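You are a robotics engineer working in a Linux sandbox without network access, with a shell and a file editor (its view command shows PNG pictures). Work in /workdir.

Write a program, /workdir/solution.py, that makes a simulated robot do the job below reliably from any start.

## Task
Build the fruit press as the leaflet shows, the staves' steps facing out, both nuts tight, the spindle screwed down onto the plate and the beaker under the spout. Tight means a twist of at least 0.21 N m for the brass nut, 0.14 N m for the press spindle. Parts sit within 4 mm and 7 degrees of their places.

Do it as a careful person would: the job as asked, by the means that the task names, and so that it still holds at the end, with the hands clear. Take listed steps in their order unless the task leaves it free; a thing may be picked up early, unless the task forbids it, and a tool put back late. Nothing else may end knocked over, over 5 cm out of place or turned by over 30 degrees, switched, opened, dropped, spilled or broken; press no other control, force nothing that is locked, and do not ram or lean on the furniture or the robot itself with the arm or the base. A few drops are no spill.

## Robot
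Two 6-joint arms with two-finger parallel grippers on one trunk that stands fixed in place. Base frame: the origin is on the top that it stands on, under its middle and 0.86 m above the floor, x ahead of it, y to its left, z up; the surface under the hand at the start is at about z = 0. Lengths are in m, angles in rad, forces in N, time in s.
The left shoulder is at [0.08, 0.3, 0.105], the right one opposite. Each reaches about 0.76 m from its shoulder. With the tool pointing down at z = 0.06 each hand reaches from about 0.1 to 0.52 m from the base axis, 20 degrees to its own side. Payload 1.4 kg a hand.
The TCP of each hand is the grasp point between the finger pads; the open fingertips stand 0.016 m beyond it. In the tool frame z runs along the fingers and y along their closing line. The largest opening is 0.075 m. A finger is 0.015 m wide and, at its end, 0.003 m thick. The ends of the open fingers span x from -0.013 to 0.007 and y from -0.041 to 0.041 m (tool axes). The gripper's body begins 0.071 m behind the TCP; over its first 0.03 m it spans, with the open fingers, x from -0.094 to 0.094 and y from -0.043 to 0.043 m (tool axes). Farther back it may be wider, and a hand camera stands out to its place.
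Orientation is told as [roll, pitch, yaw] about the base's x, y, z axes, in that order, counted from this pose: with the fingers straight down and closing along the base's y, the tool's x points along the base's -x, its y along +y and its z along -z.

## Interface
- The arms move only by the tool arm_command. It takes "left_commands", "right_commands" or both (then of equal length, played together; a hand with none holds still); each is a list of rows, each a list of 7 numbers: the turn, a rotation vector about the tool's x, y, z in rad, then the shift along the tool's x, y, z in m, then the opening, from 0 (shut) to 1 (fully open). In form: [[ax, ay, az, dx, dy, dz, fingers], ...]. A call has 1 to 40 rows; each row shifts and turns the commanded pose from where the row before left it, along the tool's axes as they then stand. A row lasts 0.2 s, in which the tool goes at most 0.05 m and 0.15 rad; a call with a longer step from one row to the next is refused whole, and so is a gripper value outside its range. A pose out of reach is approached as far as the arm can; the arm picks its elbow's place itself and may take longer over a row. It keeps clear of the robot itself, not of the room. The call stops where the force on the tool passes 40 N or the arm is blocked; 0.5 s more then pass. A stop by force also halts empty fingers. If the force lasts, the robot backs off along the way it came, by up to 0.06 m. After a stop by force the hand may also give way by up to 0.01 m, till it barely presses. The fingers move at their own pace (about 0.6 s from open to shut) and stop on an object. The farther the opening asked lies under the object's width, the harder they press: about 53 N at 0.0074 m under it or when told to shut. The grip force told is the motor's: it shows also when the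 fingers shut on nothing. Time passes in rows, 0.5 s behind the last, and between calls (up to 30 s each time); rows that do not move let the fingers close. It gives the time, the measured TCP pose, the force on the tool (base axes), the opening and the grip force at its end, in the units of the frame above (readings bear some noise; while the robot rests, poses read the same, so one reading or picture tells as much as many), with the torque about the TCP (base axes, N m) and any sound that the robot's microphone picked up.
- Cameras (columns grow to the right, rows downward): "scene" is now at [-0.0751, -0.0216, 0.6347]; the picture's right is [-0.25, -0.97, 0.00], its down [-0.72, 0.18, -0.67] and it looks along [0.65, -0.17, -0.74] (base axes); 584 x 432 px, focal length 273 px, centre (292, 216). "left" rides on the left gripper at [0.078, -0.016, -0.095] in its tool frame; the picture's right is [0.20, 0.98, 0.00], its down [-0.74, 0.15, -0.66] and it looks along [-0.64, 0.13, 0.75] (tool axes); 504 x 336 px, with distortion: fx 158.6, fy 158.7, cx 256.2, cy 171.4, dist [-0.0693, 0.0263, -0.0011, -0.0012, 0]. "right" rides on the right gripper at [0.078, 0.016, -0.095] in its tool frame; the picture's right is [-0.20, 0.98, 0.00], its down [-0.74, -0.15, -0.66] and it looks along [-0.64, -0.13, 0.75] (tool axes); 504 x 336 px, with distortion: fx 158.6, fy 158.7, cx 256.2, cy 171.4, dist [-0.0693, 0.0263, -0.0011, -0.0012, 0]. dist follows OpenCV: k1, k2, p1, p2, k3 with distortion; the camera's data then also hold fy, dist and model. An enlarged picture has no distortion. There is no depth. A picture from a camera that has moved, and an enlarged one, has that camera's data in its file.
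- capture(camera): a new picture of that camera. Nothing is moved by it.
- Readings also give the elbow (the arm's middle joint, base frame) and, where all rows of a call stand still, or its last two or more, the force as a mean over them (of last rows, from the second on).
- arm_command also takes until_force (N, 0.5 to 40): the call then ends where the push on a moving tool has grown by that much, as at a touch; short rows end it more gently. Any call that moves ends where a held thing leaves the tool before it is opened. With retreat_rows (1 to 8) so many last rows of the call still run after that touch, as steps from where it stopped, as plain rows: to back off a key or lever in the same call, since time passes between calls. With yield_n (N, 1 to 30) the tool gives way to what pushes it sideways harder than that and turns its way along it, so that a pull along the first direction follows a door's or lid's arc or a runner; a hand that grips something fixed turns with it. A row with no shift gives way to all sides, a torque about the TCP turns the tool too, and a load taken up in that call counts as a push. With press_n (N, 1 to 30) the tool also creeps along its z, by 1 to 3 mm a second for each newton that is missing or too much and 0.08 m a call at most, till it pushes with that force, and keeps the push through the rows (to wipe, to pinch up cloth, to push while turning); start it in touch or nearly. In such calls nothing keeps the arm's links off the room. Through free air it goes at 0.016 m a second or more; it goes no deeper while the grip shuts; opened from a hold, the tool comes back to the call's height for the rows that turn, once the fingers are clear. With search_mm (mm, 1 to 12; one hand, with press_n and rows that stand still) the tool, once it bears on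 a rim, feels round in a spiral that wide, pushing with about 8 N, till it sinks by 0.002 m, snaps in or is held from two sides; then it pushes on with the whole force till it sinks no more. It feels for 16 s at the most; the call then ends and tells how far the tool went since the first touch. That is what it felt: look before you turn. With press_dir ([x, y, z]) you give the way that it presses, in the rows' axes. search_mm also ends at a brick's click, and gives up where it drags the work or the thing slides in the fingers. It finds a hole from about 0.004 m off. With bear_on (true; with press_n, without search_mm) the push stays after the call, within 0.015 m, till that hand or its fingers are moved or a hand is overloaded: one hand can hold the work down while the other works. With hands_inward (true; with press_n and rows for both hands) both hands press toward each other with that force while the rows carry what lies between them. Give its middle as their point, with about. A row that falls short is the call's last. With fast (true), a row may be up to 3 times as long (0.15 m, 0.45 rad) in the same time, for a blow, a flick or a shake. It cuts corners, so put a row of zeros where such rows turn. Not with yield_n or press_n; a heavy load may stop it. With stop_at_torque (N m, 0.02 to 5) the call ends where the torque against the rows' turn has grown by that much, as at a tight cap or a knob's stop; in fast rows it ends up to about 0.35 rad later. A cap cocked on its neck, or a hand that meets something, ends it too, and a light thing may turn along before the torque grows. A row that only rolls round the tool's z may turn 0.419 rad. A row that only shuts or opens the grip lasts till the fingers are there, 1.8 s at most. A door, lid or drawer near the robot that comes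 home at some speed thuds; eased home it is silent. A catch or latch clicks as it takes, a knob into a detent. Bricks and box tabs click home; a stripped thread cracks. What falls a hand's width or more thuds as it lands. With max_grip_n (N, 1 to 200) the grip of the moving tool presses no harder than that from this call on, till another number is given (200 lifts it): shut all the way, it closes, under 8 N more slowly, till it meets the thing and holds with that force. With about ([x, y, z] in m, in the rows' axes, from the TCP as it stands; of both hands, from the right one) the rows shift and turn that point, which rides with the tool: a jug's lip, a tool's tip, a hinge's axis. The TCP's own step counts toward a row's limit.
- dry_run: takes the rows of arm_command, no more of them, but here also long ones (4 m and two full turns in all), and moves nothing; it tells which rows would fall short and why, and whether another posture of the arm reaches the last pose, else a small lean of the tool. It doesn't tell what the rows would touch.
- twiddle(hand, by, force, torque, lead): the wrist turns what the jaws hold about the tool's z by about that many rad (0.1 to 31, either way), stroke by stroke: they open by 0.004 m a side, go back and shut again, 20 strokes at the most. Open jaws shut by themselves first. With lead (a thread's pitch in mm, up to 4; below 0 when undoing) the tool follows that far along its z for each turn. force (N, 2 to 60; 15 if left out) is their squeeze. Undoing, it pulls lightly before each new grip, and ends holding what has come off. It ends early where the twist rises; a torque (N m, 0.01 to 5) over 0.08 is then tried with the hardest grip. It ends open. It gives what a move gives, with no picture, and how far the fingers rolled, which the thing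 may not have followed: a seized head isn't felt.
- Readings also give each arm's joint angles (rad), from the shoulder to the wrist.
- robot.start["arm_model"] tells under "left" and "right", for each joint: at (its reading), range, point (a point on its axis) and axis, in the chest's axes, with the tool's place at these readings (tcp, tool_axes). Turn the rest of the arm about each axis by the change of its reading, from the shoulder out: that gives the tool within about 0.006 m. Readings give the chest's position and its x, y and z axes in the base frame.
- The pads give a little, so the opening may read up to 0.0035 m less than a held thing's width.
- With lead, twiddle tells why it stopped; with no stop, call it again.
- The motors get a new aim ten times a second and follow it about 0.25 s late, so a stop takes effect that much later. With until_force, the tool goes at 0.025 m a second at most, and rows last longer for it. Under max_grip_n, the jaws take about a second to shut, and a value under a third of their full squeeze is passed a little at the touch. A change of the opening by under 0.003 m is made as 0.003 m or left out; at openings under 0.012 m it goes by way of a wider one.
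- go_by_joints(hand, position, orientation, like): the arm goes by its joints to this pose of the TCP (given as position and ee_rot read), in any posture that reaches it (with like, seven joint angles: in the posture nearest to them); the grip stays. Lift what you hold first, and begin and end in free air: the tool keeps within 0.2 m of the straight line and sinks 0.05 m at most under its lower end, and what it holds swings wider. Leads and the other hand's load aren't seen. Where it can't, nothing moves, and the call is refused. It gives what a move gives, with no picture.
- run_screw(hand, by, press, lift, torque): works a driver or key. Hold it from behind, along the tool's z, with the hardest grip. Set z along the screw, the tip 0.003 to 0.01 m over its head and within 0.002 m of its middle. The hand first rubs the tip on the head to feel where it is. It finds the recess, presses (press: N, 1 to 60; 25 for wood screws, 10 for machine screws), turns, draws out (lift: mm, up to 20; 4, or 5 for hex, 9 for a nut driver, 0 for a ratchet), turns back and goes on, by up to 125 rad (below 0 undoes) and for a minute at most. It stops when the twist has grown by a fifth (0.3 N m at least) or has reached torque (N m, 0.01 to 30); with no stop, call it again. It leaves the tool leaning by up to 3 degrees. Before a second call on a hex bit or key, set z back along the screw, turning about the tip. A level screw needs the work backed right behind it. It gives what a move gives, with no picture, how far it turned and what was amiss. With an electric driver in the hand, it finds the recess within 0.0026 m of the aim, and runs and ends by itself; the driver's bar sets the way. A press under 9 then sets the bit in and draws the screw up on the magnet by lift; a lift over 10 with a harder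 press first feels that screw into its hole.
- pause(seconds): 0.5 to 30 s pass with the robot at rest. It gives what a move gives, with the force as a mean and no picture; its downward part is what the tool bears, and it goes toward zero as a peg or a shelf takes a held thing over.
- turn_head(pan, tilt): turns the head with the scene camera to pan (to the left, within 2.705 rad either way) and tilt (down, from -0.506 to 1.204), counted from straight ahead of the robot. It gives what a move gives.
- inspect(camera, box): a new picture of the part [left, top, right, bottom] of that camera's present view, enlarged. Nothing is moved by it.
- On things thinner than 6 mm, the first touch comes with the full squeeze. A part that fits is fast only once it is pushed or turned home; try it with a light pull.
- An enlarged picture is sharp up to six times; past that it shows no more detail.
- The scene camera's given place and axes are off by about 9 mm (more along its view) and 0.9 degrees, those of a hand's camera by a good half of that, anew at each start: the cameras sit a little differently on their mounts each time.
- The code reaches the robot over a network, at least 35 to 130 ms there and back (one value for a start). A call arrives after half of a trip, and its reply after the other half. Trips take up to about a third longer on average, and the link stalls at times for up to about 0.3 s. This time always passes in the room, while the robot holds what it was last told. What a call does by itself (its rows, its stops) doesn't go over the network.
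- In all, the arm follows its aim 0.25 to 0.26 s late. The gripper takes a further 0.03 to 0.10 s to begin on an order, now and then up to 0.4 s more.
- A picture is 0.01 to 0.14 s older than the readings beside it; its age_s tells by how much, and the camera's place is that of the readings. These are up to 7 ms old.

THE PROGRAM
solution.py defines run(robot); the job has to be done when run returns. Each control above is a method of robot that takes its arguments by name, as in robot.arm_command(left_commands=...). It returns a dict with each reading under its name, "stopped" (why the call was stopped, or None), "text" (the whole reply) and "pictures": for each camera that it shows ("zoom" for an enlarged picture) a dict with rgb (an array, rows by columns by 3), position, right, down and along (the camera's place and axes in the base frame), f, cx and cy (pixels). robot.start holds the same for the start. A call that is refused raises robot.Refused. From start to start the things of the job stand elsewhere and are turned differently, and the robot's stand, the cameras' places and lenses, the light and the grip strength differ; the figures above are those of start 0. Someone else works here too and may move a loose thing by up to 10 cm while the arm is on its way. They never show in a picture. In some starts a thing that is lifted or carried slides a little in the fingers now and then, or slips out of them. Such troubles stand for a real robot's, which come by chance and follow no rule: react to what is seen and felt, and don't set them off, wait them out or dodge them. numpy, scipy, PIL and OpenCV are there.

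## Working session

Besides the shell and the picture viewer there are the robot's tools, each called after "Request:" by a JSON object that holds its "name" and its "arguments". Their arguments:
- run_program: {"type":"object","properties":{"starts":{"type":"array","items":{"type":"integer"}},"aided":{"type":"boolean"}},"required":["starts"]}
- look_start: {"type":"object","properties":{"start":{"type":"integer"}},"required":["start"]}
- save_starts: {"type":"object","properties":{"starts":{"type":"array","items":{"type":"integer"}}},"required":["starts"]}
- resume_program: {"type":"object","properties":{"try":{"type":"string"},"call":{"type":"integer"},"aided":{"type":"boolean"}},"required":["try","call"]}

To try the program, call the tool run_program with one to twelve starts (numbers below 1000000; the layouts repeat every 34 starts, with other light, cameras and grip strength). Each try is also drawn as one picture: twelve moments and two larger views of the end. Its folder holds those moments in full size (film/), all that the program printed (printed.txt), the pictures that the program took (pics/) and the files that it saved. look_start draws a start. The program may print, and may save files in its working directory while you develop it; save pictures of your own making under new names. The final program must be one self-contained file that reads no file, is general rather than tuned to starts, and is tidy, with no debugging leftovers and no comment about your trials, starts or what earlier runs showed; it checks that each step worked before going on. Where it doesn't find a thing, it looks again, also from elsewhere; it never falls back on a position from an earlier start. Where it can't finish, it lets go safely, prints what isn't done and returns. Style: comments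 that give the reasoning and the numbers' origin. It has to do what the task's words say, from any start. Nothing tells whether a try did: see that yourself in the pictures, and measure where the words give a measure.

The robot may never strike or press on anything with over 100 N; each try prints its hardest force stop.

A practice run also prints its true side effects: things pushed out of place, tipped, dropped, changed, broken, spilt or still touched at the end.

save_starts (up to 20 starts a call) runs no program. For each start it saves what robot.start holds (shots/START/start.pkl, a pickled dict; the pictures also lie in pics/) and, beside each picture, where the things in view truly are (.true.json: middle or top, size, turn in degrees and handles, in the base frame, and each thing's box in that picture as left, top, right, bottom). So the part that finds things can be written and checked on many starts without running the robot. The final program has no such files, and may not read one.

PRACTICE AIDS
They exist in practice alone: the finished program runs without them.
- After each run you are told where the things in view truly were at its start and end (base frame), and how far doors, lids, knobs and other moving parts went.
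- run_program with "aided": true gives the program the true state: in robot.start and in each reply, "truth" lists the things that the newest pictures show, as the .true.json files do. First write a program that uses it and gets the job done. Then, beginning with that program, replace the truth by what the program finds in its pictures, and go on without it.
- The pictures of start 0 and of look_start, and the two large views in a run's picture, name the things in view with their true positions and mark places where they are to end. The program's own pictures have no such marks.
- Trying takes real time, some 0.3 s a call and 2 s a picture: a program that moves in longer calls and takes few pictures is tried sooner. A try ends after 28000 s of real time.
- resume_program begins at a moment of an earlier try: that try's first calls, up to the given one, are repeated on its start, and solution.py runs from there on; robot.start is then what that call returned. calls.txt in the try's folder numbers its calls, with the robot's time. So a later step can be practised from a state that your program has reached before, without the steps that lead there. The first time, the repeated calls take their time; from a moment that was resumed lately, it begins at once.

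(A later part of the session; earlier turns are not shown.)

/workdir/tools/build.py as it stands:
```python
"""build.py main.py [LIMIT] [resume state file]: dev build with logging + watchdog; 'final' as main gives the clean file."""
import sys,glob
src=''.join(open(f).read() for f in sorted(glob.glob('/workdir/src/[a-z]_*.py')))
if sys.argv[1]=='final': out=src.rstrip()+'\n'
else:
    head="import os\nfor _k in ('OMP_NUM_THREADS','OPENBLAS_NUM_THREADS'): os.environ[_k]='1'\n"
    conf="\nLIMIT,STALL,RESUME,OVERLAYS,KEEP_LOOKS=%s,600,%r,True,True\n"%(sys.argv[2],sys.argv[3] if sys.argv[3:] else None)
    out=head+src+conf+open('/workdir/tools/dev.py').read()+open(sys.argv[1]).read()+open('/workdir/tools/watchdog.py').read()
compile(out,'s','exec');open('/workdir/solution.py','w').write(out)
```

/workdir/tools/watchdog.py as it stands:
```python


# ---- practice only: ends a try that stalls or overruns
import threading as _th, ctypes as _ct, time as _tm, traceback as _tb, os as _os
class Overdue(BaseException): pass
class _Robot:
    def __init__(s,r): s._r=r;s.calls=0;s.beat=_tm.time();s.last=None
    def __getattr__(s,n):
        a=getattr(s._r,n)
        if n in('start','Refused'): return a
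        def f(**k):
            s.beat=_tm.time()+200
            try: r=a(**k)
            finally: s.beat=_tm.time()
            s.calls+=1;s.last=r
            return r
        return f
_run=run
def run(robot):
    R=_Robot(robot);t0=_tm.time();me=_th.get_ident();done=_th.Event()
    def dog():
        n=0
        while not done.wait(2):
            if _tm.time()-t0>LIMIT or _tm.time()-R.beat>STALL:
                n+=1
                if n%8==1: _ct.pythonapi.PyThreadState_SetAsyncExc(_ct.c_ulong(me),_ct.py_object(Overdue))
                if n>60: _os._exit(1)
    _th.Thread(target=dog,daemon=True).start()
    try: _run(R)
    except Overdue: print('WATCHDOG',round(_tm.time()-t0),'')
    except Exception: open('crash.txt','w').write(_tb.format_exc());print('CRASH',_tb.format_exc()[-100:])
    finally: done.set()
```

Request:
{"name": "run_program", "arguments": {"starts": [32,33,43,124,125,129,98,68,69,72]}}

```text
start 32: the program ran to its end; ended at 2060 s after 1667 calls; force stops 0; side effects: none; picture: runs/023_start32/film.png
truly, at the start (base frame, m): press stand middle [0.326, -0.026, 0.11], turned -88.0 degrees; oak stave middle [0.342, 0.349, 0.052], turned -91.0 degrees; oak stave middle [0.341, 0.297, 0.052], turned -91.0 degrees; oak stave middle [0.34, 0.245, 0.052], turned -91.0 degrees; oak stave middle [0.339, 0.193, 0.052], turned -91.0 degrees; oak stave middle [0.338, 0.141, 0.052], turned -91.0 degrees; oak stave middle [0.409, 0.348, 0.052], turned -91.0 degrees; oak stave middle [0.408, 0.296, 0.052], turned -91.0 degrees; oak stave middle [0.407, 0.244, 0.052], turned -91.0 degrees; oak stave middle [0.406, 0.192, 0.052], turned -91.0 degrees; oak stave middle [0.405, 0.14, 0.052], turned -91.0 degrees; steel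 hoop middle [0.228, 0.287, 0.027], turned -91.0 degrees; mash sieve middle [0.346, -0.218, 0.053], turned -88.0 degrees; press plate middle [0.233, -0.226, 0.029], turned -88.0 degrees; press beam middle [0.445, -0.295, 0.034], turned -88.0 degrees; juice beaker middle [0.114, 0.117, 0.022], turned 119.0 degrees
truly, at the end (base frame, m): press stand middle [0.326, -0.026, 0.11], turned -89.0 degrees; oak stave middle [0.418, -0.024, 0.115], turned 91.0 degrees; oak stave middle [0.351, 0.023, 0.115], turned -161.0 degrees; oak stave middle [0.383, 0.024, 0.115], turned 163.0 degrees; oak stave middle [0.354, -0.074, 0.115], turned -16.0 degrees; oak stave middle [0.41, -0.054, 0.115], turned 56.0 degrees; oak stave middle [0.408, 0.006, 0.115], turned 127.0 degrees; oak stave middle [0.318, -0.026, 0.115], turned -89.0 degrees; oak stave middle [0.326, 0.004, 0.115], turned -125.0 degrees; oak stave middle [0.328, -0.056, 0.115], turned -52.0 degrees; oak stave middle [0.386, -0.073, 0.115], turned 19.0 degrees; steel hoop middle [0.367, -0.025, 0.145], turned 1.0 degrees; mash sieve middle [0.368, -0.025, 0.132], turned -18.0 degrees; press plate middle [0.368, -0.024, 0.17], turned -113.0 degrees; press beam middle [0.368, -0.025, 0.203], turned -88.0 degrees; juice beaker middle [0.262, -0.029, 0.04], turned 80.0 degrees
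D3 3 D3 7 7 3 3 3 !FD3 3 ho4 si3 pl3 be5 nu6 T47.2:0.55 nuFb18,D6 T42.3:0.53 sp6 T20.1:0.55 be!F2 The press is built.

start 33: the program ran to its end; ended at 2166 s after 1674 calls; force stops 0; side effects: none; picture: runs/023_start33/film.png
truly, at the start (base frame, m): press stand middle [0.357, 0.116, 0.11], turned -98.0 degrees; oak stave middle [0.433, 0.487, 0.052], turned -97.0 degrees; oak stave middle [0.427, 0.435, 0.052], turned -97.0 degrees; oak stave middle [0.42, 0.383, 0.052], turned -97.0 degrees; oak stave middle [0.414, 0.332, 0.052], turned -97.0 degrees; oak stave middle [0.408, 0.28, 0.052], turned -97.0 degrees; oak stave middle [0.499, 0.478, 0.052], turned -97.0 degrees; oak stave middle [0.493, 0.427, 0.052], turned -97.0 degrees; oak stave middle [0.487, 0.375, 0.052], turned -97.0 degrees; oak stave middle [0.481, 0.324, 0.052], turned -97.0 degrees; oak stave middle [0.474, 0.272, 0.052], turned -97.0 degrees; steel hoop middle [0.313, 0.437, 0.027], turned -97.0 degrees; mash sieve middle [0.334, -0.072, 0.053], turned -112.0 degrees; press plate middle [0.232, -0.065, 0.029], turned -98.0 degrees; press beam middle [0.429, -0.17, 0.034], turned -98.0 degrees; juice beaker middle [0.195, 0.294, 0.028], turned -90.0 degrees
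truly, at the end (base frame, m): press stand middle [0.357, 0.116, 0.11], turned -98.0 degrees; oak stave middle [0.444, 0.133, 0.115], turned 118.0 degrees; oak stave middle [0.391, 0.16, 0.115], turned -170.0 degrees; oak stave middle [0.349, 0.117, 0.115], turned -98.0 degrees; oak stave middle [0.376, 0.064, 0.115], turned -28.0 degrees; oak stave middle [0.408, 0.059, 0.115], turned 10.0 degrees; oak stave middle [0.422, 0.156, 0.115], turned 154.0 degrees; oak stave middle [0.363, 0.145, 0.115], turned -134.0 degrees; oak stave middle [0.354, 0.086, 0.115], turned -62.0 degrees; oak stave middle [0.449, 0.102, 0.115], turned 81.0 degrees; oak stave middle [0.436, 0.074, 0.115], turned 46.0 degrees; steel hoop middle [0.4, 0.109, 0.145], turned 171.0 degrees; mash sieve middle [0.4, 0.109, 0.132], turned -45.0 degrees; press plate middle [0.4, 0.108, 0.17], turned 0.0 degrees; press beam middle [0.398, 0.109, 0.203], turned -99.0 degrees; juice beaker middle [0.295, 0.124, 0.04], turned -118.0 degrees
D3 D4 D5 3 3 D5 3 D4 D3 D7 ho4 si3 plF3 be5 nu6 T22.1:0.55 nu6 T28.0:0.61 sp6 T22.1:0.60 beD2 The press is built.

start 43: the program ran to its end; ended at 3861 s after 2826 calls; force stops 0; side effects: none; picture: runs/023_start43/film.png
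truly, at the start (base frame, m): press stand middle [0.351, -0.133, 0.11], turned -94.0 degrees; oak stave middle [0.409, 0.238, 0.052], turned -93.0 degrees; oak stave middle [0.407, 0.186, 0.052], turned -93.0 degrees; oak stave middle [0.404, 0.134, 0.052], turned -93.0 degrees; oak stave middle [0.402, 0.082, 0.052], turned -93.0 degrees; oak stave middle [0.399, 0.03, 0.052], turned -93.0 degrees; oak stave middle [0.476, 0.235, 0.052], turned -93.0 degrees; oak stave middle [0.473, 0.183, 0.052], turned -93.0 degrees; oak stave middle [0.471, 0.131, 0.052], turned -93.0 degrees; oak stave middle [0.468, 0.079, 0.052], turned -93.0 degrees; oak stave middle [0.466, 0.027, 0.052], turned -93.0 degrees; steel hoop middle [0.293, 0.179, 0.027], turned -93.0 degrees; mash sieve middle [0.371, -0.338, 0.053], turned -172.0 degrees; press plate middle [0.184, -0.312, 0.027], turned -37.0 degrees; press beam middle [0.445, -0.413, 0.034], turned -93.0 degrees; juice beaker middle [0.195, 0.039, 0.03], turned -95.0 degrees
truly, at the end (base frame, m): press stand middle [0.351, -0.133, 0.11], turned -94.0 degrees; oak stave middle [0.436, -0.109, 0.115], turned 122.0 degrees; oak stave middle [0.375, -0.183, 0.115], turned -22.0 degrees; oak stave middle [0.412, -0.088, 0.115], turned 158.0 degrees; oak stave middle [0.355, -0.103, 0.115], turned -130.0 degrees; oak stave middle [0.352, -0.162, 0.115], turned -58.0 degrees; oak stave middle [0.433, -0.168, 0.115], turned 50.0 degrees; oak stave middle [0.444, -0.139, 0.115], turned 85.0 degrees; oak stave middle [0.406, -0.185, 0.115], turned 13.0 degrees; oak stave middle [0.558, 0.243, 0.024], turned 158.0 degrees; oak stave middle [0.381, -0.086, 0.115], turned -165.0 degrees; steel hoop middle [0.395, -0.135,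 0.144], turned 175.0 degrees; mash sieve middle [0.395, -0.136, 0.132], turned -120.0 degrees; press plate middle [0.395, -0.136, 0.17], turned 172.0 degrees; press beam middle [0.393, -0.135, 0.203], turned 86.0 degrees; juice beaker middle [0.288, -0.128, 0.04], turned 137.0 degrees
D3 D5 D3 DD3 3 D3 !FD3 3 D3 FAIL the stave is nowhere to be seen
ho4 si3 pl3 be5 nu6 T38.4:0.58 nu6 T40.6:0.61 spD6 T8.9:0.51 be2 The press is built.

start 124: the program ran to its end; ended at 2508 s after 2054 calls; force stops 0; side effects: none; picture: runs/023_start124/film.png
truly, at the start (base frame, m): press stand middle [0.256, -0.021, 0.11], turned -86.0 degrees; oak stave middle [0.31, 0.352, 0.052], turned -87.0 degrees; oak stave middle [0.313, 0.3, 0.052], turned -87.0 degrees; oak stave middle [0.316, 0.248, 0.052], turned -87.0 degrees; oak stave middle [0.318, 0.196, 0.052], turned -87.0 degrees; oak stave middle [0.321, 0.144, 0.052], turned -87.0 degrees; oak stave middle [0.377, 0.356, 0.052], turned -87.0 degrees; oak stave middle [0.38, 0.304, 0.052], turned -87.0 degrees; oak stave middle [0.382, 0.252, 0.052], turned -87.0 degrees; oak stave middle [0.385, 0.2, 0.052], turned -87.0 degrees; oak stave middle [0.388, 0.148, 0.052], turned -87.0 degrees; steel hoop middle [0.201, 0.282, 0.027], turned -87.0 degrees; mash sieve middle [0.311, -0.217, 0.053], turned -87.0 degrees; press plate middle [0.172, -0.207, 0.029], turned 14.0 degrees; press beam middle [0.412, -0.291, 0.034], turned -87.0 degrees; juice beaker middle [0.208, 0.147, 0.034], turned -87.0 degrees
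truly, at the end (base frame, m): press stand middle [0.256, -0.021, 0.11], turned -86.0 degrees; oak stave middle [0.348, -0.015, 0.115], turned 94.0 degrees; oak stave middle [0.255, 0.009, 0.115], turned -122.0 degrees; oak stave middle [0.279, 0.029, 0.115], turned -159.0 degrees; oak stave middle [0.286, -0.068, 0.115], turned -14.0 degrees; oak stave middle [0.341, -0.045, 0.115], turned 58.0 degrees; oak stave middle [0.338, 0.014, 0.115], turned 129.0 degrees; oak stave middle [0.248, -0.022, 0.115], turned -86.0 degrees; oak stave middle [0.259, -0.051, 0.115], turned -50.0 degrees; oak stave middle [0.31, 0.031, 0.115], turned 166.0 degrees; oak stave middle [0.317, -0.066, 0.115], turned 22.0 degrees; steel hoop middle [0.297, -0.019, 0.144], turned 4.0 degrees; mash sieve middle [0.298, -0.019, 0.132], turned -63.0 degrees; press plate middle [0.298, -0.018, 0.17], turned -19.0 degrees; press beam middle [0.298, -0.018, 0.203], turned 93.0 degrees; juice beaker middle [0.193, -0.024, 0.04], turned -130.0 degrees
FD3 5 D5 3 3 3 3 5 3 3 ho5 si3 pl!F3 be5 nuD6 T38.8:0.57 nu!Fb5,!F!F!F!F!F!Fb5,D11 T44.5:0.54 spb18,D6 T13.6:0.83 be2 The press is built.

start 125: the program ran to its end; ended at 3139 s after 2397 calls; force stops 0; side effects: none; picture: runs/023_start125/film.png
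truly, at the start (base frame, m): press stand middle [0.31, 0.149, 0.11], turned -92.0 degrees; oak stave middle [0.367, 0.526, 0.052], turned -91.0 degrees; oak stave middle [0.367, 0.474, 0.052], turned -91.0 degrees; oak stave middle [0.366, 0.422, 0.052], turned -91.0 degrees; oak stave middle [0.365, 0.37, 0.052], turned -91.0 degrees; oak stave middle [0.365, 0.318, 0.052], turned -91.0 degrees; oak stave middle [0.434, 0.525, 0.052], turned -91.0 degrees; oak stave middle [0.434, 0.473, 0.052], turned -91.0 degrees; oak stave middle [0.433, 0.421, 0.052], turned -91.0 degrees; oak stave middle [0.432, 0.369, 0.052], turned -91.0 degrees; oak stave middle [0.432, 0.317, 0.052], turned -91.0 degrees; steel hoop middle [0.253, 0.463, 0.027], turned -91.0 degrees; mash sieve middle [0.331, -0.042, 0.053], turned -91.0 degrees; press plate middle [0.146, -0.072, 0.024], turned 1.0 degrees; press beam middle [0.427, -0.123, 0.034], turned -91.0 degrees; juice beaker middle [0.185, 0.349, 0.034], turned 0.0 degrees
truly, at the end (base frame, m): press stand middle [0.311, 0.149, 0.11], turned -92.0 degrees; oak stave middle [0.395, 0.176, 0.115], turned 124.0 degrees; oak stave middle [0.404, 0.146, 0.115], turned 89.0 degrees; oak stave middle [0.311, 0.119, 0.115], turned -56.0 degrees; oak stave middle [0.393, 0.116, 0.115], turned 52.0 degrees; oak stave middle [0.367, 0.098, 0.115], turned 16.0 degrees; oak stave middle [0.34, 0.196, 0.115], turned -164.0 degrees; oak stave middle [0.314, 0.179, 0.115], turned -128.0 degrees; oak stave middle [0.303, 0.149, 0.115], turned -91.0 degrees; oak stave middle [0.336, 0.099, 0.115], turned -21.0 degrees; steel hoop middle [0.355, 0.147, 0.144], turned 178.0 degrees; mash sieve middle [0.354, 0.147, 0.132], turned -34.0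 degrees; press plate middle [0.355, 0.147, 0.17], turned 108.0 degrees; press beam middle [0.353, 0.147, 0.203], turned -93.0 degrees; juice beaker middle [0.248, 0.151, 0.041], turned -150.0 degrees; brass nut middle [0.357, 0.24, 0.216], turned 150.0 degrees
D3 11 D3 5 3 3 3 3 DF3 !D3 ho3 si7 pl3 be5 nu6 T44.1:0.54 nub18,b18,DF6 T17.0:0.51 FAIL the spindle is nowhere to be seen
be2 The press is built.

start 129: the program ran to its end; ended at 2229 s after 1701 calls; force stops 0; side effects: none; picture: runs/023_start129/film.png
truly, at the start (base frame, m): press stand middle [0.347, -0.005, 0.11], turned -96.0 degrees; oak stave middle [0.425, 0.377, 0.052], turned -94.0 degrees; oak stave middle [0.422, 0.325, 0.052], turned -94.0 degrees; oak stave middle [0.418, 0.273, 0.052], turned -94.0 degrees; oak stave middle [0.415, 0.221, 0.052], turned -94.0 degrees; oak stave middle [0.412, 0.169, 0.052], turned -94.0 degrees; oak stave middle [0.492, 0.373, 0.052], turned -94.0 degrees; oak stave middle [0.489, 0.321, 0.052], turned -94.0 degrees; oak stave middle [0.485, 0.269, 0.052], turned -94.0 degrees; oak stave middle [0.482, 0.217, 0.052], turned -94.0 degrees; oak stave middle [0.479, 0.165, 0.052], turned -94.0 degrees; steel hoop middle [0.308, 0.32, 0.027], turned -94.0 degrees; mash sieve middle [0.354, -0.196, 0.053], turned -94.0 degrees; press plate middle [0.223, -0.225, 0.029], turned 15.0 degrees; press beam middle [0.445, -0.282, 0.034], turned -94.0 degrees; juice beaker middle [0.19, 0.255, 0.022], turned 141.0 degrees
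truly, at the end (base frame, m): press stand middle [0.347, -0.005, 0.11], turned -96.0 degrees; oak stave middle [0.433, 0.016, 0.115], turned 120.0 degrees; oak stave middle [0.41, 0.037, 0.115], turned 157.0 degrees; oak stave middle [0.339, -0.005, 0.115], turned -94.0 degrees; oak stave middle [0.346, -0.035, 0.115], turned -60.0 degrees; oak stave middle [0.369, -0.056, 0.115], turned -24.0 degrees; oak stave middle [0.379, 0.041, 0.115], turned -167.0 degrees; oak stave middle [0.401, -0.059, 0.115], turned 12.0 degrees; oak stave middle [0.44, -0.015, 0.115], turned 84.0 degrees; oak stave middle [0.428, -0.043, 0.115], turned 48.0 degrees; oak stave middle [0.351, 0.025, 0.115], turned -131.0 degrees; steel hoop middle [0.39, -0.009, 0.144], turned 177.0 degrees; mash sieve middle [0.388, -0.008, 0.132], turned -43.0 degrees; press plate middle [0.388, -0.007, 0.17], turned -4.0 degrees; press beam middle [0.389, -0.01, 0.203], turned -96.0 degrees; juice beaker middle [0.282, 0.0, 0.04], turned -129.0 degrees
D3 D3 D5 5 D3 3 D3 3 D3 D3 hoA11 si3 plF3 be5 nu6 T48.5:0.53 nub18,D6 T36.6:0.58 sp6 T15.0:0.61 be2 The press is built.

start 98: the program ran to its end; ended at 2134 s after 1623 calls; force stops 0; side effects: none; picture: runs/023_start98/film.png
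truly, at the start (base frame, m): press stand middle [0.366, 0.111, 0.11], turned -93.0 degrees; oak stave middle [0.433, 0.483, 0.052], turned -93.0 degrees; oak stave middle [0.43, 0.431, 0.052], turned -93.0 degrees; oak stave middle [0.427, 0.379, 0.052], turned -93.0 degrees; oak stave middle [0.424, 0.328, 0.052], turned -93.0 degrees; oak stave middle [0.421, 0.276, 0.052], turned -93.0 degrees; oak stave middle [0.5, 0.479, 0.052], turned -93.0 degrees; oak stave middle [0.497, 0.427, 0.052], turned -93.0 degrees; oak stave middle [0.494, 0.376, 0.052], turned -93.0 degrees; oak stave middle [0.491, 0.324, 0.052], turned -93.0 degrees; oak stave middle [0.488, 0.272, 0.052], turned -93.0 degrees; steel hoop middle [0.317, 0.426, 0.027], turned -93.0 degrees; mash sieve middle [0.348, -0.074, 0.053], turned 111.0 degrees; press plate middle [0.158, -0.061, 0.017], turned -67.0 degrees; press beam middle [0.463, -0.168, 0.034], turned -93.0 degrees; juice beaker middle [0.246, 0.301, 0.034], turned 172.0 degrees
truly, at the end (base frame, m): press stand middle [0.366, 0.11, 0.11], turned -93.0 degrees; oak stave middle [0.452, 0.135, 0.115], turned 123.0 degrees; oak stave middle [0.396, 0.157, 0.115], turned -165.0 degrees; oak stave middle [0.39, 0.06, 0.115], turned -21.0 degrees; oak stave middle [0.422, 0.058, 0.115], turned 14.0 degrees; oak stave middle [0.37, 0.141, 0.115], turned -129.0 degrees; oak stave middle [0.358, 0.111, 0.115], turned -94.0 degrees; oak stave middle [0.366, 0.08, 0.115], turned -57.0 degrees; oak stave middle [0.448, 0.075, 0.115], turned 51.0 degrees; steel hoop middle [0.409, 0.108, 0.144], turned 177.0 degrees; mash sieve middle [0.409, 0.107, 0.132], turned 168.0 degrees; press plate middle [0.41, 0.107, 0.17], turned 33.0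 degrees; press beam middle [0.408, 0.108, 0.203], turned -93.0 degrees; juice beaker middle [0.304, 0.113, 0.04], turned -156.0 degrees; brass nut middle [0.403, 0.015, 0.216], turned -45.0 degrees; brass nut middle [0.414, 0.201, 0.216], turned 144.0 degrees
D5 3 D5 3 3 3 3 D3 D3 D5 ho5 si3 plF3 be5 nu6 T36.6:0.58 nuD6 T18.8:0.56 spD6 T14.9:0.51 be2 The press is built.

start 68: the program ran to its end; ended at 2170 s after 1660 calls; force stops 0; side effects: none; picture: runs/023_start68/film.png
truly, at the start (base frame, m): press stand middle [0.353, -0.12, 0.11], turned -84.0 degrees; oak stave middle [0.351, 0.255, 0.052], turned -85.0 degrees; oak stave middle [0.356, 0.204, 0.052], turned -85.0 degrees; oak stave middle [0.36, 0.152, 0.052], turned -85.0 degrees; oak stave middle [0.365, 0.1, 0.052], turned -85.0 degrees; oak stave middle [0.37, 0.048, 0.052], turned -85.0 degrees; oak stave middle [0.417, 0.262, 0.052], turned -85.0 degrees; oak stave middle [0.422, 0.21, 0.052], turned -85.0 degrees; oak stave middle [0.427, 0.158, 0.052], turned -85.0 degrees; oak stave middle [0.432, 0.106, 0.052], turned -85.0 degrees; oak stave middle [0.437, 0.055, 0.052], turned -85.0 degrees; steel hoop middle [0.244, 0.181, 0.027], turned -85.0 degrees; mash sieve middle [0.315, -0.324, 0.053], turned -135.0 degrees; press plate middle [0.175, -0.343, 0.017], turned -109.0 degrees; press beam middle [0.478, -0.384, 0.034], turned -85.0 degrees; juice beaker middle [0.222, 0.045, 0.034], turned -50.0 degrees
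truly, at the end (base frame, m): press stand middle [0.353, -0.12, 0.11], turned -84.0 degrees; oak stave middle [0.385, -0.165, 0.115], turned -12.0 degrees; oak stave middle [0.375, -0.069, 0.115], turned -155.0 degrees; oak stave middle [0.406, -0.066, 0.115], turned 168.0 degrees; oak stave middle [0.358, -0.15, 0.115], turned -48.0 degrees; oak stave middle [0.439, -0.141, 0.115], turned 59.0 degrees; oak stave middle [0.446, -0.11, 0.115], turned 95.0 degrees; oak stave middle [0.433, -0.082, 0.115], turned 133.0 degrees; oak stave middle [0.352, -0.09, 0.115], turned -120.0 degrees; oak stave middle [0.346, -0.121, 0.115], turned -84.0 degrees; oak stave middle [0.416, -0.162, 0.115], turned 24.0 degrees; steel hoop middle [0.397, -0.116, 0.145], turned -175.0 degrees; mash sieve middle [0.396, -0.115, 0.132], turned -50.0 degrees; press plate middle [0.396, -0.115, 0.17], turned -162.0 degrees; press beam middle [0.396, -0.115, 0.203], turned -84.0 degrees; juice beaker middle [0.289, -0.126, 0.04], turned -173.0 degrees
D3 D3 D3 D3 !F3 D3 3 3 3 3 ho5 si9 pl3 be5 nu6 T38.4:0.51 nu11 T46.1:0.58 sp!!D6 T13.2:0.66 be2 The press is built.

start 69: the program ran to its end; ended at 1973 s after 1422 calls; force stops 0; side effects: none; picture: runs/023_start69/film.png
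truly, at the start (base frame, m): press stand middle [0.312, 0.12, 0.11], turned -101.0 degrees; oak stave middle [0.461, 0.476, 0.052], turned -100.0 degrees; oak stave middle [0.453, 0.424, 0.052], turned -100.0 degrees; oak stave middle [0.444, 0.373, 0.052], turned -100.0 degrees; oak stave middle [0.436, 0.322, 0.052], turned -100.0 degrees; oak stave middle [0.427, 0.27, 0.052], turned -100.0 degrees; oak stave middle [0.527, 0.465, 0.052], turned -100.0 degrees; oak stave middle [0.519, 0.413, 0.052], turned -100.0 degrees; oak stave middle [0.51, 0.362, 0.052], turned -100.0 degrees; oak stave middle [0.502, 0.311, 0.052], turned -100.0 degrees; oak stave middle [0.493, 0.259, 0.052], turned -100.0 degrees; steel hoop middle [0.339, 0.431, 0.027], turned -100.0 degrees; mash sieve middle [0.338, -0.08, 0.053], turned -100.0 degrees; press plate middle [0.19, -0.058, 0.029], turned 134.0 degrees; press beam middle [0.42, -0.175, 0.034], turned -100.0 degrees; juice beaker middle [0.246, 0.306, 0.034], turned -88.0 degrees
truly, at the end (base frame, m): press stand middle [0.312, 0.119, 0.11], turned -101.0 degrees; oak stave middle [0.4, 0.132, 0.115], turned 115.0 degrees; oak stave middle [0.348, 0.162, 0.115], turned -173.0 degrees; oak stave middle [0.307, 0.09, 0.115], turned -65.0 degrees; oak stave middle [0.328, 0.067, 0.115], turned -29.0 degrees; oak stave middle [0.36, 0.06, 0.115], turned 7.0 degrees; oak stave middle [0.403, 0.101, 0.115], turned 79.0 degrees; oak stave middle [0.319, 0.149, 0.115], turned -137.0 degrees; oak stave middle [0.303, 0.121, 0.115], turned -99.0 degrees; oak stave middle [0.388, 0.074, 0.115], turned 43.0 degrees; steel hoop middle [0.354, 0.111, 0.144], turned 171.0 degrees; mash sieve middle [0.353, 0.11, 0.132],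 turned -58.0 degrees; press plate middle [0.353, 0.111, 0.17], turned 84.0 degrees; press beam middle [0.354, 0.112, 0.203], turned -101.0 degrees; juice beaker middle [0.251, 0.13, 0.04], turned -152.0 degrees; brass nut middle [0.335, 0.02, 0.216], turned -123.0 degrees
D3 3 DF5 3 3 5 3 3 D3 D3 ho3 si3 pl3 be5 nu6 T20.8:0.51 nu6 T16.5:0.49 sp6 T15.6:0.80 be2 The press is built.

start 72: the program ran to its end; ended at 1956 s after 1492 calls; force stops 0; side effects: none; picture: runs/023_start72/film.png
truly, at the start (base frame, m): press stand middle [0.337, 0.016, 0.11], turned -80.0 degrees; oak stave middle [0.308, 0.4, 0.052], turned -79.0 degrees; oak stave middle [0.318, 0.349, 0.052], turned -79.0 degrees; oak stave middle [0.328, 0.298, 0.052], turned -79.0 degrees; oak stave middle [0.338, 0.247, 0.052], turned -79.0 degrees; oak stave middle [0.348, 0.196, 0.052], turned -79.0 degrees; oak stave middle [0.373, 0.413, 0.052], turned -79.0 degrees; oak stave middle [0.383, 0.362, 0.052], turned -79.0 degrees; oak stave middle [0.394, 0.311, 0.052], turned -79.0 degrees; oak stave middle [0.404, 0.26, 0.052], turned -79.0 degrees; oak stave middle [0.414, 0.209, 0.052], turned -79.0 degrees; steel hoop middle [0.209, 0.315, 0.027], turned -79.0 degrees; mash sieve middle [0.407, -0.176, 0.053], turned 107.0 degrees; press plate middle [0.308, -0.22, 0.029], turned 3.0 degrees; press beam middle [0.501, -0.223, 0.034], turned -79.0 degrees; juice beaker middle [0.192, 0.177, 0.034], turned -81.0 degrees
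truly, at the end (base frame, m): press stand middle [0.337, 0.015, 0.11], turned -80.0 degrees; oak stave middle [0.428, 0.031, 0.115], turned 101.0 degrees; oak stave middle [0.386, 0.074, 0.115], turned 172.0 degrees; oak stave middle [0.329, 0.013, 0.115], turned -80.0 degrees; oak stave middle [0.372, -0.028, 0.115], turned -7.0 degrees; oak stave middle [0.425, 0.001, 0.115], turned 64.0 degrees; oak stave middle [0.414, 0.059, 0.115], turned 136.0 degrees; oak stave middle [0.355, 0.068, 0.115], turned -152.0 degrees; oak stave middle [0.333, 0.045, 0.115], turned -116.0 degrees; oak stave middle [0.344, -0.014, 0.115], turned -44.0 degrees; oak stave middle [0.403, -0.022, 0.115], turned 28.0 degrees; steel hoop middle [0.378, 0.023, 0.144], turned 10.0 degrees; mash sieve middle [0.378, 0.023, 0.132], turned 113.0 degrees; press plate middle [0.378, 0.024, 0.17], turned 115.0 degrees; press beam middle [0.379, 0.022, 0.203], turned -79.0 degrees; juice beaker middle [0.274, 0.003, 0.04], turned 7.0 degrees
D3 3 D3 3 3 3 3 3 D3 3 ho4 si3 pl3 be7 nu11 T40.5:0.52 nuD6 T41.2:0.49 spD6 T11.8:0.60 be2 The press is built.
```

```bash
cd /workdir && cp -r src /tmp/src_023; python tools/build.py final; echo == 43; tools/lg 023 43 150 9999 130 "TROUBLE|MISSING|SEARCH" | awk 'NR<45'; echo; tools/lg 023 43 150 9999 130 "TROUBLE" | wc -l
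```

```text
== 43
625 TROUBLE the right arm was stopped: stopped in row 9 (right hand): the held thing left the tool; the commanded pose is now the 
637 SEARCH stave 8 0.68 [389.3 -18. 12.6] lean 77
640 SEARCH stave 1 0.53 [484.8 -25.9 24.7] lean 101
852 TROUBLE the fingers missed the stave
861 SEARCH stave 2 0.21 [483.8 -26.2 14.3] lean 95
869 SEARCH stave 8 0.56 [299.7 -34.2 25.4] lean 90
873 SEARCH stave 2 0.18 [299.7 -34.2 25.4] lean 90
879 SEARCH stave 4 0.33 [299.7 -34.2 25.4] lean 90
887 SEARCH stave 4 0.33 [299.7 -34.2 25.4] lean 90
895 SEARCH stave 4 0.50 [377.4 -82.8 155.5] lean 3
899 SEARCH stave 2 0.29 [377.4 -82.8 155.5] lean 3
907 SEARCH stave 4 0.30 [377.4 -82.8 155.5] lean 3
913 SEARCH stave 2 0.32 [377.4 -82.8 155.5] lean 3
921 SEARCH stave 4 0.19 [377.4 -82.8 155.5] lean 3
927 SEARCH stave 2 0.63 [ 345.7 -239.8 134. ] lean 64
931 SEARCH stave 2 0.32 [ 345.7 -239.8 134. ] lean 64
939 SEARCH stave 4 0.18 [ 345.7 -239.8 134. ] lean 64
947 SEARCH stave 4 0.29 [ 345.7 -239.8 134. ] lean 64
955 SEARCH stave 4 0.75 [236.5 -26.9 16.8] lean 4
961 SEARCH stave 2 0.27 [236.5 -26.9 16.8] lean 4
967 SEARCH stave 4 0.36 [ 210.6 -235.4 25.9] lean 91
971 SEARCH stave 2 0.27 [ 210.6 -235.4 25.9] lean 91
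979 SEARCH stave 4 0.13 [ 210.6 -235.4 25.9] lean 91
985 SEARCH stave 2 0.25 [ 210.6 -235.4 25.9] lean 91
991 SEARCH stave 2 0.00 [ 210.6 -235.4 25.9] lean 91
997 SEARCH stave 2 0.36 [ 383.5 -250. 18.3] lean 1
1001 SEARCH stave 2 0.18 [ 383.5 -250. 18.3] lean 1
1007 SEARCH stave 2 0.26 [ 383.5 -250. 18.3] lean 1
1015 SEARCH stave 4 0.43 [ 275.3 -244.2 26.9] lean 91
1019 SEARCH stave 2 0.26 [ 275.3 -244.2 26.9] lean 91
1027 SEARCH stave 4 0.03 [ 275.3 -244.2 26.9] lean 91
1035 SEARCH stave 4 0.10 [ 275.3 -244.2 26.9] lean 91
1041 SEARCH stave 4 0.20 [ 275.3 -244.2 26.9] lean 91
1049 SEARCH stave 6 0.25 [ 275.3 -244.2 26.9] lean 91
1053 SEARCH stave 2 0.13 [ 275.3 -244.2 26.9] lean 91
1057 SEARCH stave 2 0.11 [ 275.3 -244.2 26.9] lean 91
1063 SEARCH stave 4 0.18 [ 275.3 -244.2 26.9] lean 91
1063 TROUBLE the stave is nowhere to be seen
1075 SEARCH stave 8 0.51 [409.3 -18.8 11.9] lean 9
1079 SEARCH stave 2 0.21 [409.3 -18.8 11.9] lean 9
1085 SEARCH stave 4 0.38 [ 208.5 -235.6 25.9] lean 91
1089 SEARCH stave 2 0.20 [ 208.5 -235.6 25.9] lean 91
1095 SEARCH stave 4 0.36 [ 276.8 -240.5 24.3] lean 89
1099 SEARCH stave 2 0.25 [ 276.8 -240.5 24.3] lean 89

12
```

```bash
cd /workdir && echo == 125; tools/lg 023 125 0 9999 130 "TROUBLE|spindle" | awk 'NR<40'; ls runs/023_start125 | grep -v look_ | head -50 | tr '\n' ' '
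```

```text
== 125
112 SEARCH spindle 15 0.60 [ 371.2 -184.7 16.4] lean 75
118 SEARCH spindle 2 0.61 [ 370.9 -184.5 16.8] lean 75
121 look r spindle 0.62/115 | [-0. 0.1 -0.2 0.6 -0.7 -0. ]
625 look s MISSING spindle 0.28/99 | [-0. 0. -0. 0. 0. -0.]
631 SEARCH spindle 2 0.50 [ 364.1 -186.8 15.9] lean 75
634 look r spindle 0.65/106 | [-0.1 -0.1 0.1 0.6 0.1 -0.2]
690 TROUBLE the left arm finds no clear way
778 look s spindle 0.67/102 | [-3.2 5.1 0.1 1.6 0.2 -0.1]
1091 TROUBLE the left arm was stopped: stopped in row 7 (left hand): the torque grew by the amount asked; the commanded pose is no
1366 TROUBLE the fingers missed the nut
1389 TROUBLE the left arm was stopped: stopped in row 8 (left hand): the torque grew by the amount asked; the commanded pose is no
1427 PLAN 25 spindle 15 right score 0.39 home w 50 tilt 80 [ 0. 0. 83.]
1431 look sr spindle 0.50/170 | 0.73 0.92 [ 0.3 0.4 -0.1 -0.2 0.7 -0.8]
1434 look r spindle 0.50/116 | 0.85 0.90 [ 0. -0.2 -0.1 0.3 0.1 -0.3]
1446 look sr spindle 0.60/145 | 0.87 0.90 [ 1.5 0.4 0.3 0.5 0.7 -1.7]
1446 PLAN 25 spindle 15 right score 0.88 home w 47 tilt 79 [ 1. 0.7 82.5]
1447 TROUBLE the right arm was stopped: stopped in row 3 (right hand): the held thing left the tool; the commanded pose is now the
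1447 PLAN 25 spindle 15 right score 0.65 spot [258. -59.2 17.9] w 3 tilt 79 [ 1. 0.7 82.5]
1449 TROUBLE the spindle has slipped out
1468 SEARCH spindle 15 0.01 [258.4 -58.4 44.4] lean 76
1472 SEARCH spindle 2 0.00 [258.4 -58.4 44.4] lean 76
1478 SEARCH spindle 4 0.02 [258.4 -58.4 44.4] lean 76
1484 SEARCH spindle 4 0.00 [258.4 -58.4 44.4] lean 76
1490 SEARCH spindle 4 0.00 [258.4 -58.4 44.4] lean 76
1496 SEARCH spindle 4 0.00 [258.4 -58.4 44.4] lean 76
1502 SEARCH spindle 4 0.00 [258.4 -58.4 44.4] lean 76
1508 SEARCH spindle 2 0.11 [258.4 -58.4 44.4] lean 76
1514 SEARCH spindle 4 0.00 [258.4 -58.4 44.4] lean 76
1520 SEARCH spindle 4 0.01 [258.4 -58.4 44.4] lean 76
1526 SEARCH spindle 2 0.06 [258.4 -58.4 44.4] lean 76
1532 SEARCH spindle 4 0.00 [258.4 -58.4 44.4] lean 76
1536 SEARCH spindle 2 0.00 [258.4 -58.4 44.4] lean 76
1542 SEARCH spindle 2 0.04 [258.4 -58.4 44.4] lean 76
1548 SEARCH spindle 4 0.01 [258.4 -58.4 44.4] lean 76
1552 SEARCH spindle 2 0.04 [258.4 -58.4 44.4] lean 76
1560 SEARCH spindle 6 0.03 [258.4 -58.4 44.4] lean 76
1566 SEARCH spindle 4 0.09 [258.4 -58.4 44.4] lean 76
1574 SEARCH spindle 6 0.05 [258.4 -58.4 44.4] lean 76
1578 SEARCH spindle 2 0.00 [258.4 -58.4 44.4] lean 76
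calls.txt film film.png log.txt o_0022.jpg o_0025.jpg o_0026.jpg o_0029.jpg o_0032.jpg o_0035.jpg o_0038.jpg o_0039.jpg o_0042.jpg o_0043.jpg o_0048.jpg o_0049.jpg o_0052.jpg o_0053.jpg o_0056.jpg o_0057.jpg o_0060.jpg o_0063.jpg o_0064.jpg o_0067.jpg o_0068.jpg o_0071.jpg o_0072.jpg o_0081.jpg o_0088.jpg o_0097.jpg o_0121.jpg o_0128.jpg o_0135.jpg o_0143.jpg o_0146.jpg o_0151.jpg o_0155.jpg o_0165.jpg o_0170.jpg o_0173.jpg o_0178.jpg o_0183.jpg o_0188.jpg o_0194.jpg o_0199.jpg o_0205.jpg o_0208.jpg o_0214.jpg o_0220.jpg o_0225.jpg 
```

```bash
cd /workdir && tools/lg 023 125 1427 1456 190; ls runs/023_start125/film; tools/lg 023 43 618 645 170 | grep -v -E "anchor"; tools/lg 023 43 836 856 170
```

```text
1427 l travel<park 11 at [-124.4 105. 252. ] F [0.2 -1.7 2.1] w 47.1 0.0 
1427 PLAN 25 spindle 15 right score 0.39 home w 50 tilt 80 [ 0. 0. 83.]
1428 anchor r [ 0. -0. -0. 0. -0. -0.] 
1429 r travel<grasp 19 at [ -13.7 -263.9 64.5] F [0.9 0.0 0.4] w 64.8 0.0 
1431 look sr spindle 0.50/170 | 0.73 0.92 [ 0.3 0.4 -0.1 -0.2 0.7 -0.8]
1432 r slide 1 at [ -12.7 -262.4 56.9] F [1.0 -0.5 1.6] w 64.8 0.0 
1433 r slide 1 at [ -13.7 -263.2 42.6] F [0.0 0.3 0.4] w 64.8 0.2 
1434 look r spindle 0.50/116 | 0.85 0.90 [ 0. -0.2 -0.1 0.3 0.1 -0.3]
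1435 r slide 1 at [ -14.7 -261.5 37.4] F [-1.1 -0.2 0.5] w 64.8 0.0 
1436 r slide 1 at [ -14.4 -261.4 37.3] F [-1.2 -0.5 1.7] w 64.8 0.0 
1437 r slide 1 at [ -14.4 -261.4 37. ] F [-0.6 0.0 0.6] w 64.8 0.0 
1438 r slide 1 at [ -14. -263.3 34.1] F [0.6 1.1 0.3] w 64.8 0.1 
1439 r slide 1 at [ -14.4 -263.7 34.3] F [-0.4 0.4 -0.4] w 64.8 0.1 
1440 r slide 1 at [ -14.7 -263.9 34.4] F [-1.3 -1.5 -1.1] w 64.8 0.0 
1441 r slide 1 at [ -13.6 -263. 35.4] F [-0.6 -0.9 -0.4] w 64.8 0.0 
1442 r slide 1 at [ -13.6 -262.9 35.9] F [-0.5 0.2 -0.3] w 64.8 0.2 
1443 r shut<grasp 1 {'max_grip_n': 200} at [ -14. -263. 36.] F [-0.4 -0.3 0.1] w 46.9 60.1 
1444 r pick<<lambda> 4 at [ 21.9 -334.3 38.4] F [-0.3 -0.1 -2.1] w 46.9 59.9 
1446 look sr spindle 0.60/145 | 0.87 0.90 [ 1.5 0.4 0.3 0.5 0.7 -1.7]
1446 PLAN 25 spindle 15 right score 0.88 home w 47 tilt 79 [ 1. 0.7 82.5]
1447 TROUBLE the right arm was stopped: stopped in row 3 (right hand): the held thing left the tool; the commanded pose is now the measured one
1447 r slide 3 at [ 23.3 -332.9 70. ] F [-0.3 -0.6 0.0] w 3.2 0.0 the right arm was stopped: stopped in row 3 (right hand): the held thing left the tool; the commanded pose is now the measur
1447 PLAN 25 spindle 15 right score 0.65 spot [258. -59.2 17.9] w 3 tilt 79 [ 1. 0.7 82.5]
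1448 anchor r [ 0. -0. -0. 0.1 0.1 -0. ] 
1449 r travel<set_down 24 at [ -87.7 -209.5 44.4] F [1.4 -0.2 0.5] w 0.0 45.4 
1449 TROUBLE the spindle has slipped out
1450 r recover<persist 2 at [ -15.6 -243.8 63.2] F [0.6 0.8 0.5] w 15.0 0.1 
1452 anchor r [-0. 0. -0.1 0.1 -0. -0. ] 
1453 r travel<park 10 at [-114.2 -400.1 255.4] F [-0.3 0.8 -1.9] w 15.0 0.0 
00_0s.png
01_79s.png
02_139s.png
03_321s.png
04_498s.png
05_847s.png
06_1044s.png
07_1433s.png
08_1765s.png
09_2408s.png
10_2815s.png
11_3139s.png
618 r slide 1 at [ 64.6 219.3 82.9] F [2.1 0.7 -0.6] w 23.7 0.0 
619 r slide 1 at [ 63.3 218.2 83.6] F [2.8 2.1 0.8] w 23.7 0.1 
620 r shut<grasp 1 {'max_grip_n': 200} at [ 63.4 219.7 85.7] F [1.9 1.7 0.4] w 8.0 52.7 
621 r pick<<lambda> 4 at [ 59.6 218.4 37.9] F [-3.8 -2.0 -1.2] w 8.0 52.8 
623 look sr stave 0.62/158 | 0.74 0.83 0.64 0.79 0.60 0.92 [ 0.6 -0.7 -1. 0.9 2.3 2.7]
623 PLAN 25 stave 8 right score 1.00 home w 8 tilt 40 [ 3. -0.7 71.1]
625 TROUBLE the right arm was stopped: stopped in row 9 (right hand): the held thing left the tool; the commanded pose is now the measured one
625 r travel<advance 27 at [132.3 316.2 307.6] F [0.6 -0.5 -0.2] w 0.0 40.9 the right arm was stopped: stopped in row 9 (right hand): the held thing left the tool; the co
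626 r recover<persist 2 at [ 96.1 286.8 362.4] F [-1.7 -2.0 -1.7] w 15.0 0.0 
629 r travel<park 17 at [-146.6 -120.6 251.3] F [-0.5 -0.3 1.3] w 15.0 0.0 
637 SEARCH stave 8 0.68 [389.3 -18. 12.6] lean 77
639 r travel<attend 28 at [-68.1 135.9 178. ] F [0.4 1.3 1.3] w 15.0 0.0 
640 SEARCH stave 1 0.53 [484.8 -25.9 24.7] lean 101
642 r travel<attend 32 at [-61.2 105.1 140. ] F [0.3 1.6 1.4] w 15.0 0.0 
643 look r stave 0.39/119 | [-1.6 7.6 0.6 -0.1 2.3 -6.8]
643 PLAN 25 stave 9 left score 0.83 spot [346.4 59.3 12. ] w 9 tilt 40 [ 3. 0. 73.]
645 r travel<park 13 at [-147.7 -120.9 249.5] F [1.1 -0.2 0.2] w 15.0 0.1 
836 DRY 11 1 100 100
836 PLAN 11 stave 8 left score 0.00 spot [358.9 69.8 19.4] w 24 tilt 82 [ 6.5 0. 20.6]
837 anchor l [-0.1 -0.1 0. -0. 0.3 0.3] 
838 l travel<grasp 20 at [ 70.5 126. 53.1] F [0.6 -0.8 0.0] w 29.9 0.1 
840 look sl stave 0.53/148 | 0.53 0.81 0.77 [-0.5 -0.8 -0.2 -2.5 0.1 -4.1]
841 l slide 2 at [ 67.5 122.6 24.5] F [3.7 -2.8 0.8] w 29.9 0.1 
842 l slide 1 at [ 66.3 123.6 24. ] F [3.4 -1.9 0.5] w 29.9 0.1 
843 look l stave 0.43/91 | 0.80 0.85 0.82 [ 0. -0.2 0.3 0.2 0.6 0. ]
844 l slide 1 at [ 66.1 122.9 23.8] F [2.6 -1.4 0.8] w 29.9 0.2 
845 l slide 1 at [ 66. 123. 23.5] F [1.3 -0.7 2.7] w 29.9 0.0 
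846 l slide 1 at [ 65.9 123.1 23.3] F [2.8 -1.8 3.0] w 29.9 0.1 
847 l slide 1 at [ 65.8 123.2 23.2] F [3.0 -2.1 4.1] w 29.9 0.0 
848 l slide 1 at [ 66. 123.2 23. ] F [1.7 -0.8 4.9] w 29.9 0.1 
849 l slide 1 at [ 65.9 123.5 22.9] F [2.2 -1.4 6.6] w 29.9 0.2 
850 l slide 1 at [ 66.1 123.5 22.6] F [-0.9 0.8 5.7] w 29.9 0.0 
851 l slide 1 at [ 66. 123.4 22.6] F [-5.2 3.2 2.9] w 29.9 0.1 
852 l shut<grasp 1 {'max_grip_n': 200} at [ 68.7 117.4 24.6] F [-1.6 0.5 2.2] w 0.0 41.0 
852 TROUBLE the fingers missed the stave
853 l recover<persist 2 at [ 68.3 116.8 24.6] F [-1.1 -0.5 0.4] w 15.0 0.0 
854 l slide 3 at [ 67.1 117.4 47.7] F [-4.7 3.7 -1.7] w 15.0 0.0 
856 anchor l [-0.1 0. -0. -0.1 -0.3 0.1] 
```

View /workdir/runs/023_start125/film.png

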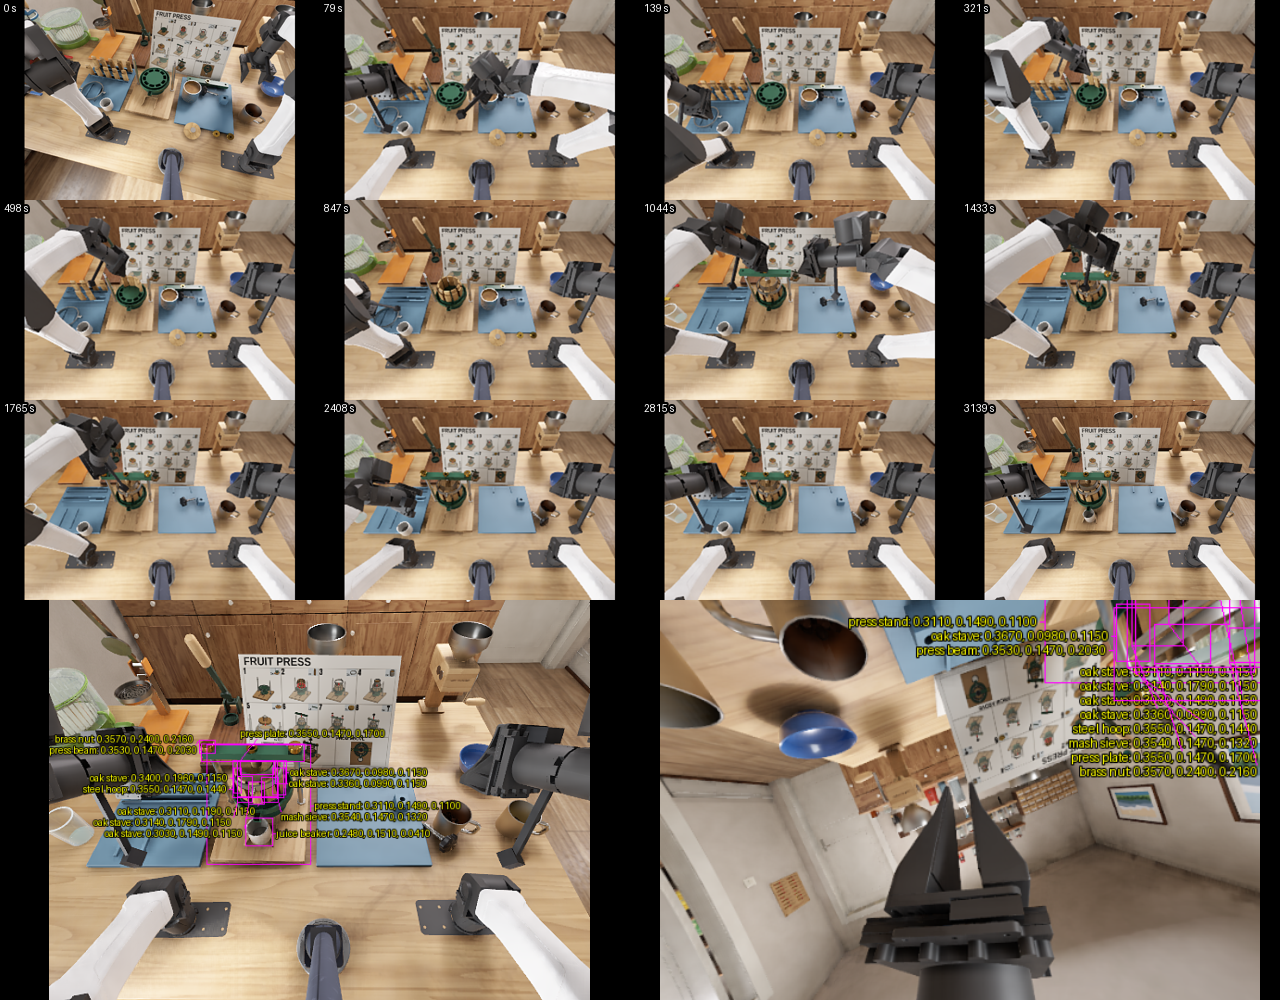

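```bash
cd /workdir && for d in runs/01[4-8]_* runs/02[013]_*; do [ -f $d/log.txt ] && grep -E "left the tool" $d/log.txt | grep -v TROUBLE | sed 's/ lead .* w / w /; s/  */ /g; s/ the .* arm was stopped: stopped in//; s/(.* hand).*//' | sed "s|^|${d#runs/} |" | cut -c1-130; done; ls runs/023_start125/pics | tail -3; ls runs/023_start43/film
```

```text
014_start1 1251 1520/2954/97 r travel<install 22 at [ -30.3 -153.3 101.5] w 0.0 44.4 row 6 
014_start1 1324 1596/3110/112 r travel<set_down 24 at [ 1.6 -187.3 136.8] w 0.0 44.5 row 19 
014_start7 1642 1813/4534/128 r sink<_ 22 at [ 19.8 22.7 114.8] w 0.0 40.8 row 14 
018_start17 921 932/1376/93 r slide<_ 1 at [-146.7 -293.6 16.6] w 0.0 35.9 row 1 
018_start21 1194 1389/2146/99 l pick<<lambda> 4 at [ 18.5 -279.8 33.1] w 0.0 41.6 row 4 
018_start37 762 800/1102/72 r travel<advance 26 at [ -5.4 177.4 317.8] w 0.0 41.3 row 11 
018_start37 985 1029/1431/95 r travel<advance 37 at [ 110. -255.3 204. ] w 0.0 37.7 row 6 
020_start29 1288 1289/1928/113 l pick<<lambda> 4 at [ -31.9 -196.1 38.9] w 0.0 40.9 row 4 
020_start30 570 591/845/76 l travel<set_down 37 at [ 26.7 201. 503.2] w 0.0 46.2 row 14 
021_start90 404 576/844/224 r slide<_ 1 at [-181.5 -394.3 33.4] w 0.0 38.4 row 1 
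023_start124 859 883/1228/107 r travel<advance 19 at [ -84.6 -100.3 141.4] w 0.0 42.1 row 6 
023_start125 1447 1900/3076/150 r slide<_ 3 at [ 23.3 -332.9 70. ] w 3.2 0.0 row 3 
023_start43 625 674/1080/85 r travel<advance 27 at [132.3 316.2 307.6] w 0.0 40.9 row 9 
993_zoom.png
999_zoom.json
999_zoom.png
00_0s.png
01_73s.png
02_200s.png
03_392s.png
04_737s.png
05_1022s.png
06_1260s.png
07_1729s.png
08_2371s.png
09_2918s.png
10_3405s.png
11_3861s.png
```

```bash
cd /workdir && rm -f v/a.png; python - <<'EOF'
import cv2,glob,numpy as np
a=cv2.imread(sorted(glob.glob('runs/023_start125/film/*'))[-1]); b=cv2.imread(sorted(glob.glob('runs/023_start43/film/*'))[-1])
print(a.shape)
A=cv2.resize(a[170:320,330:530],None,fx=3.2,fy=3.2,interpolation=cv2.INTER_CUBIC); B=cv2.resize(b[60:260,110:377],(640,480),interpolation=cv2.INTER_CUBIC)
cv2.imwrite('v/a.png',np.hstack([A,B]))
EOF
```

```text
(400, 640, 3)
```

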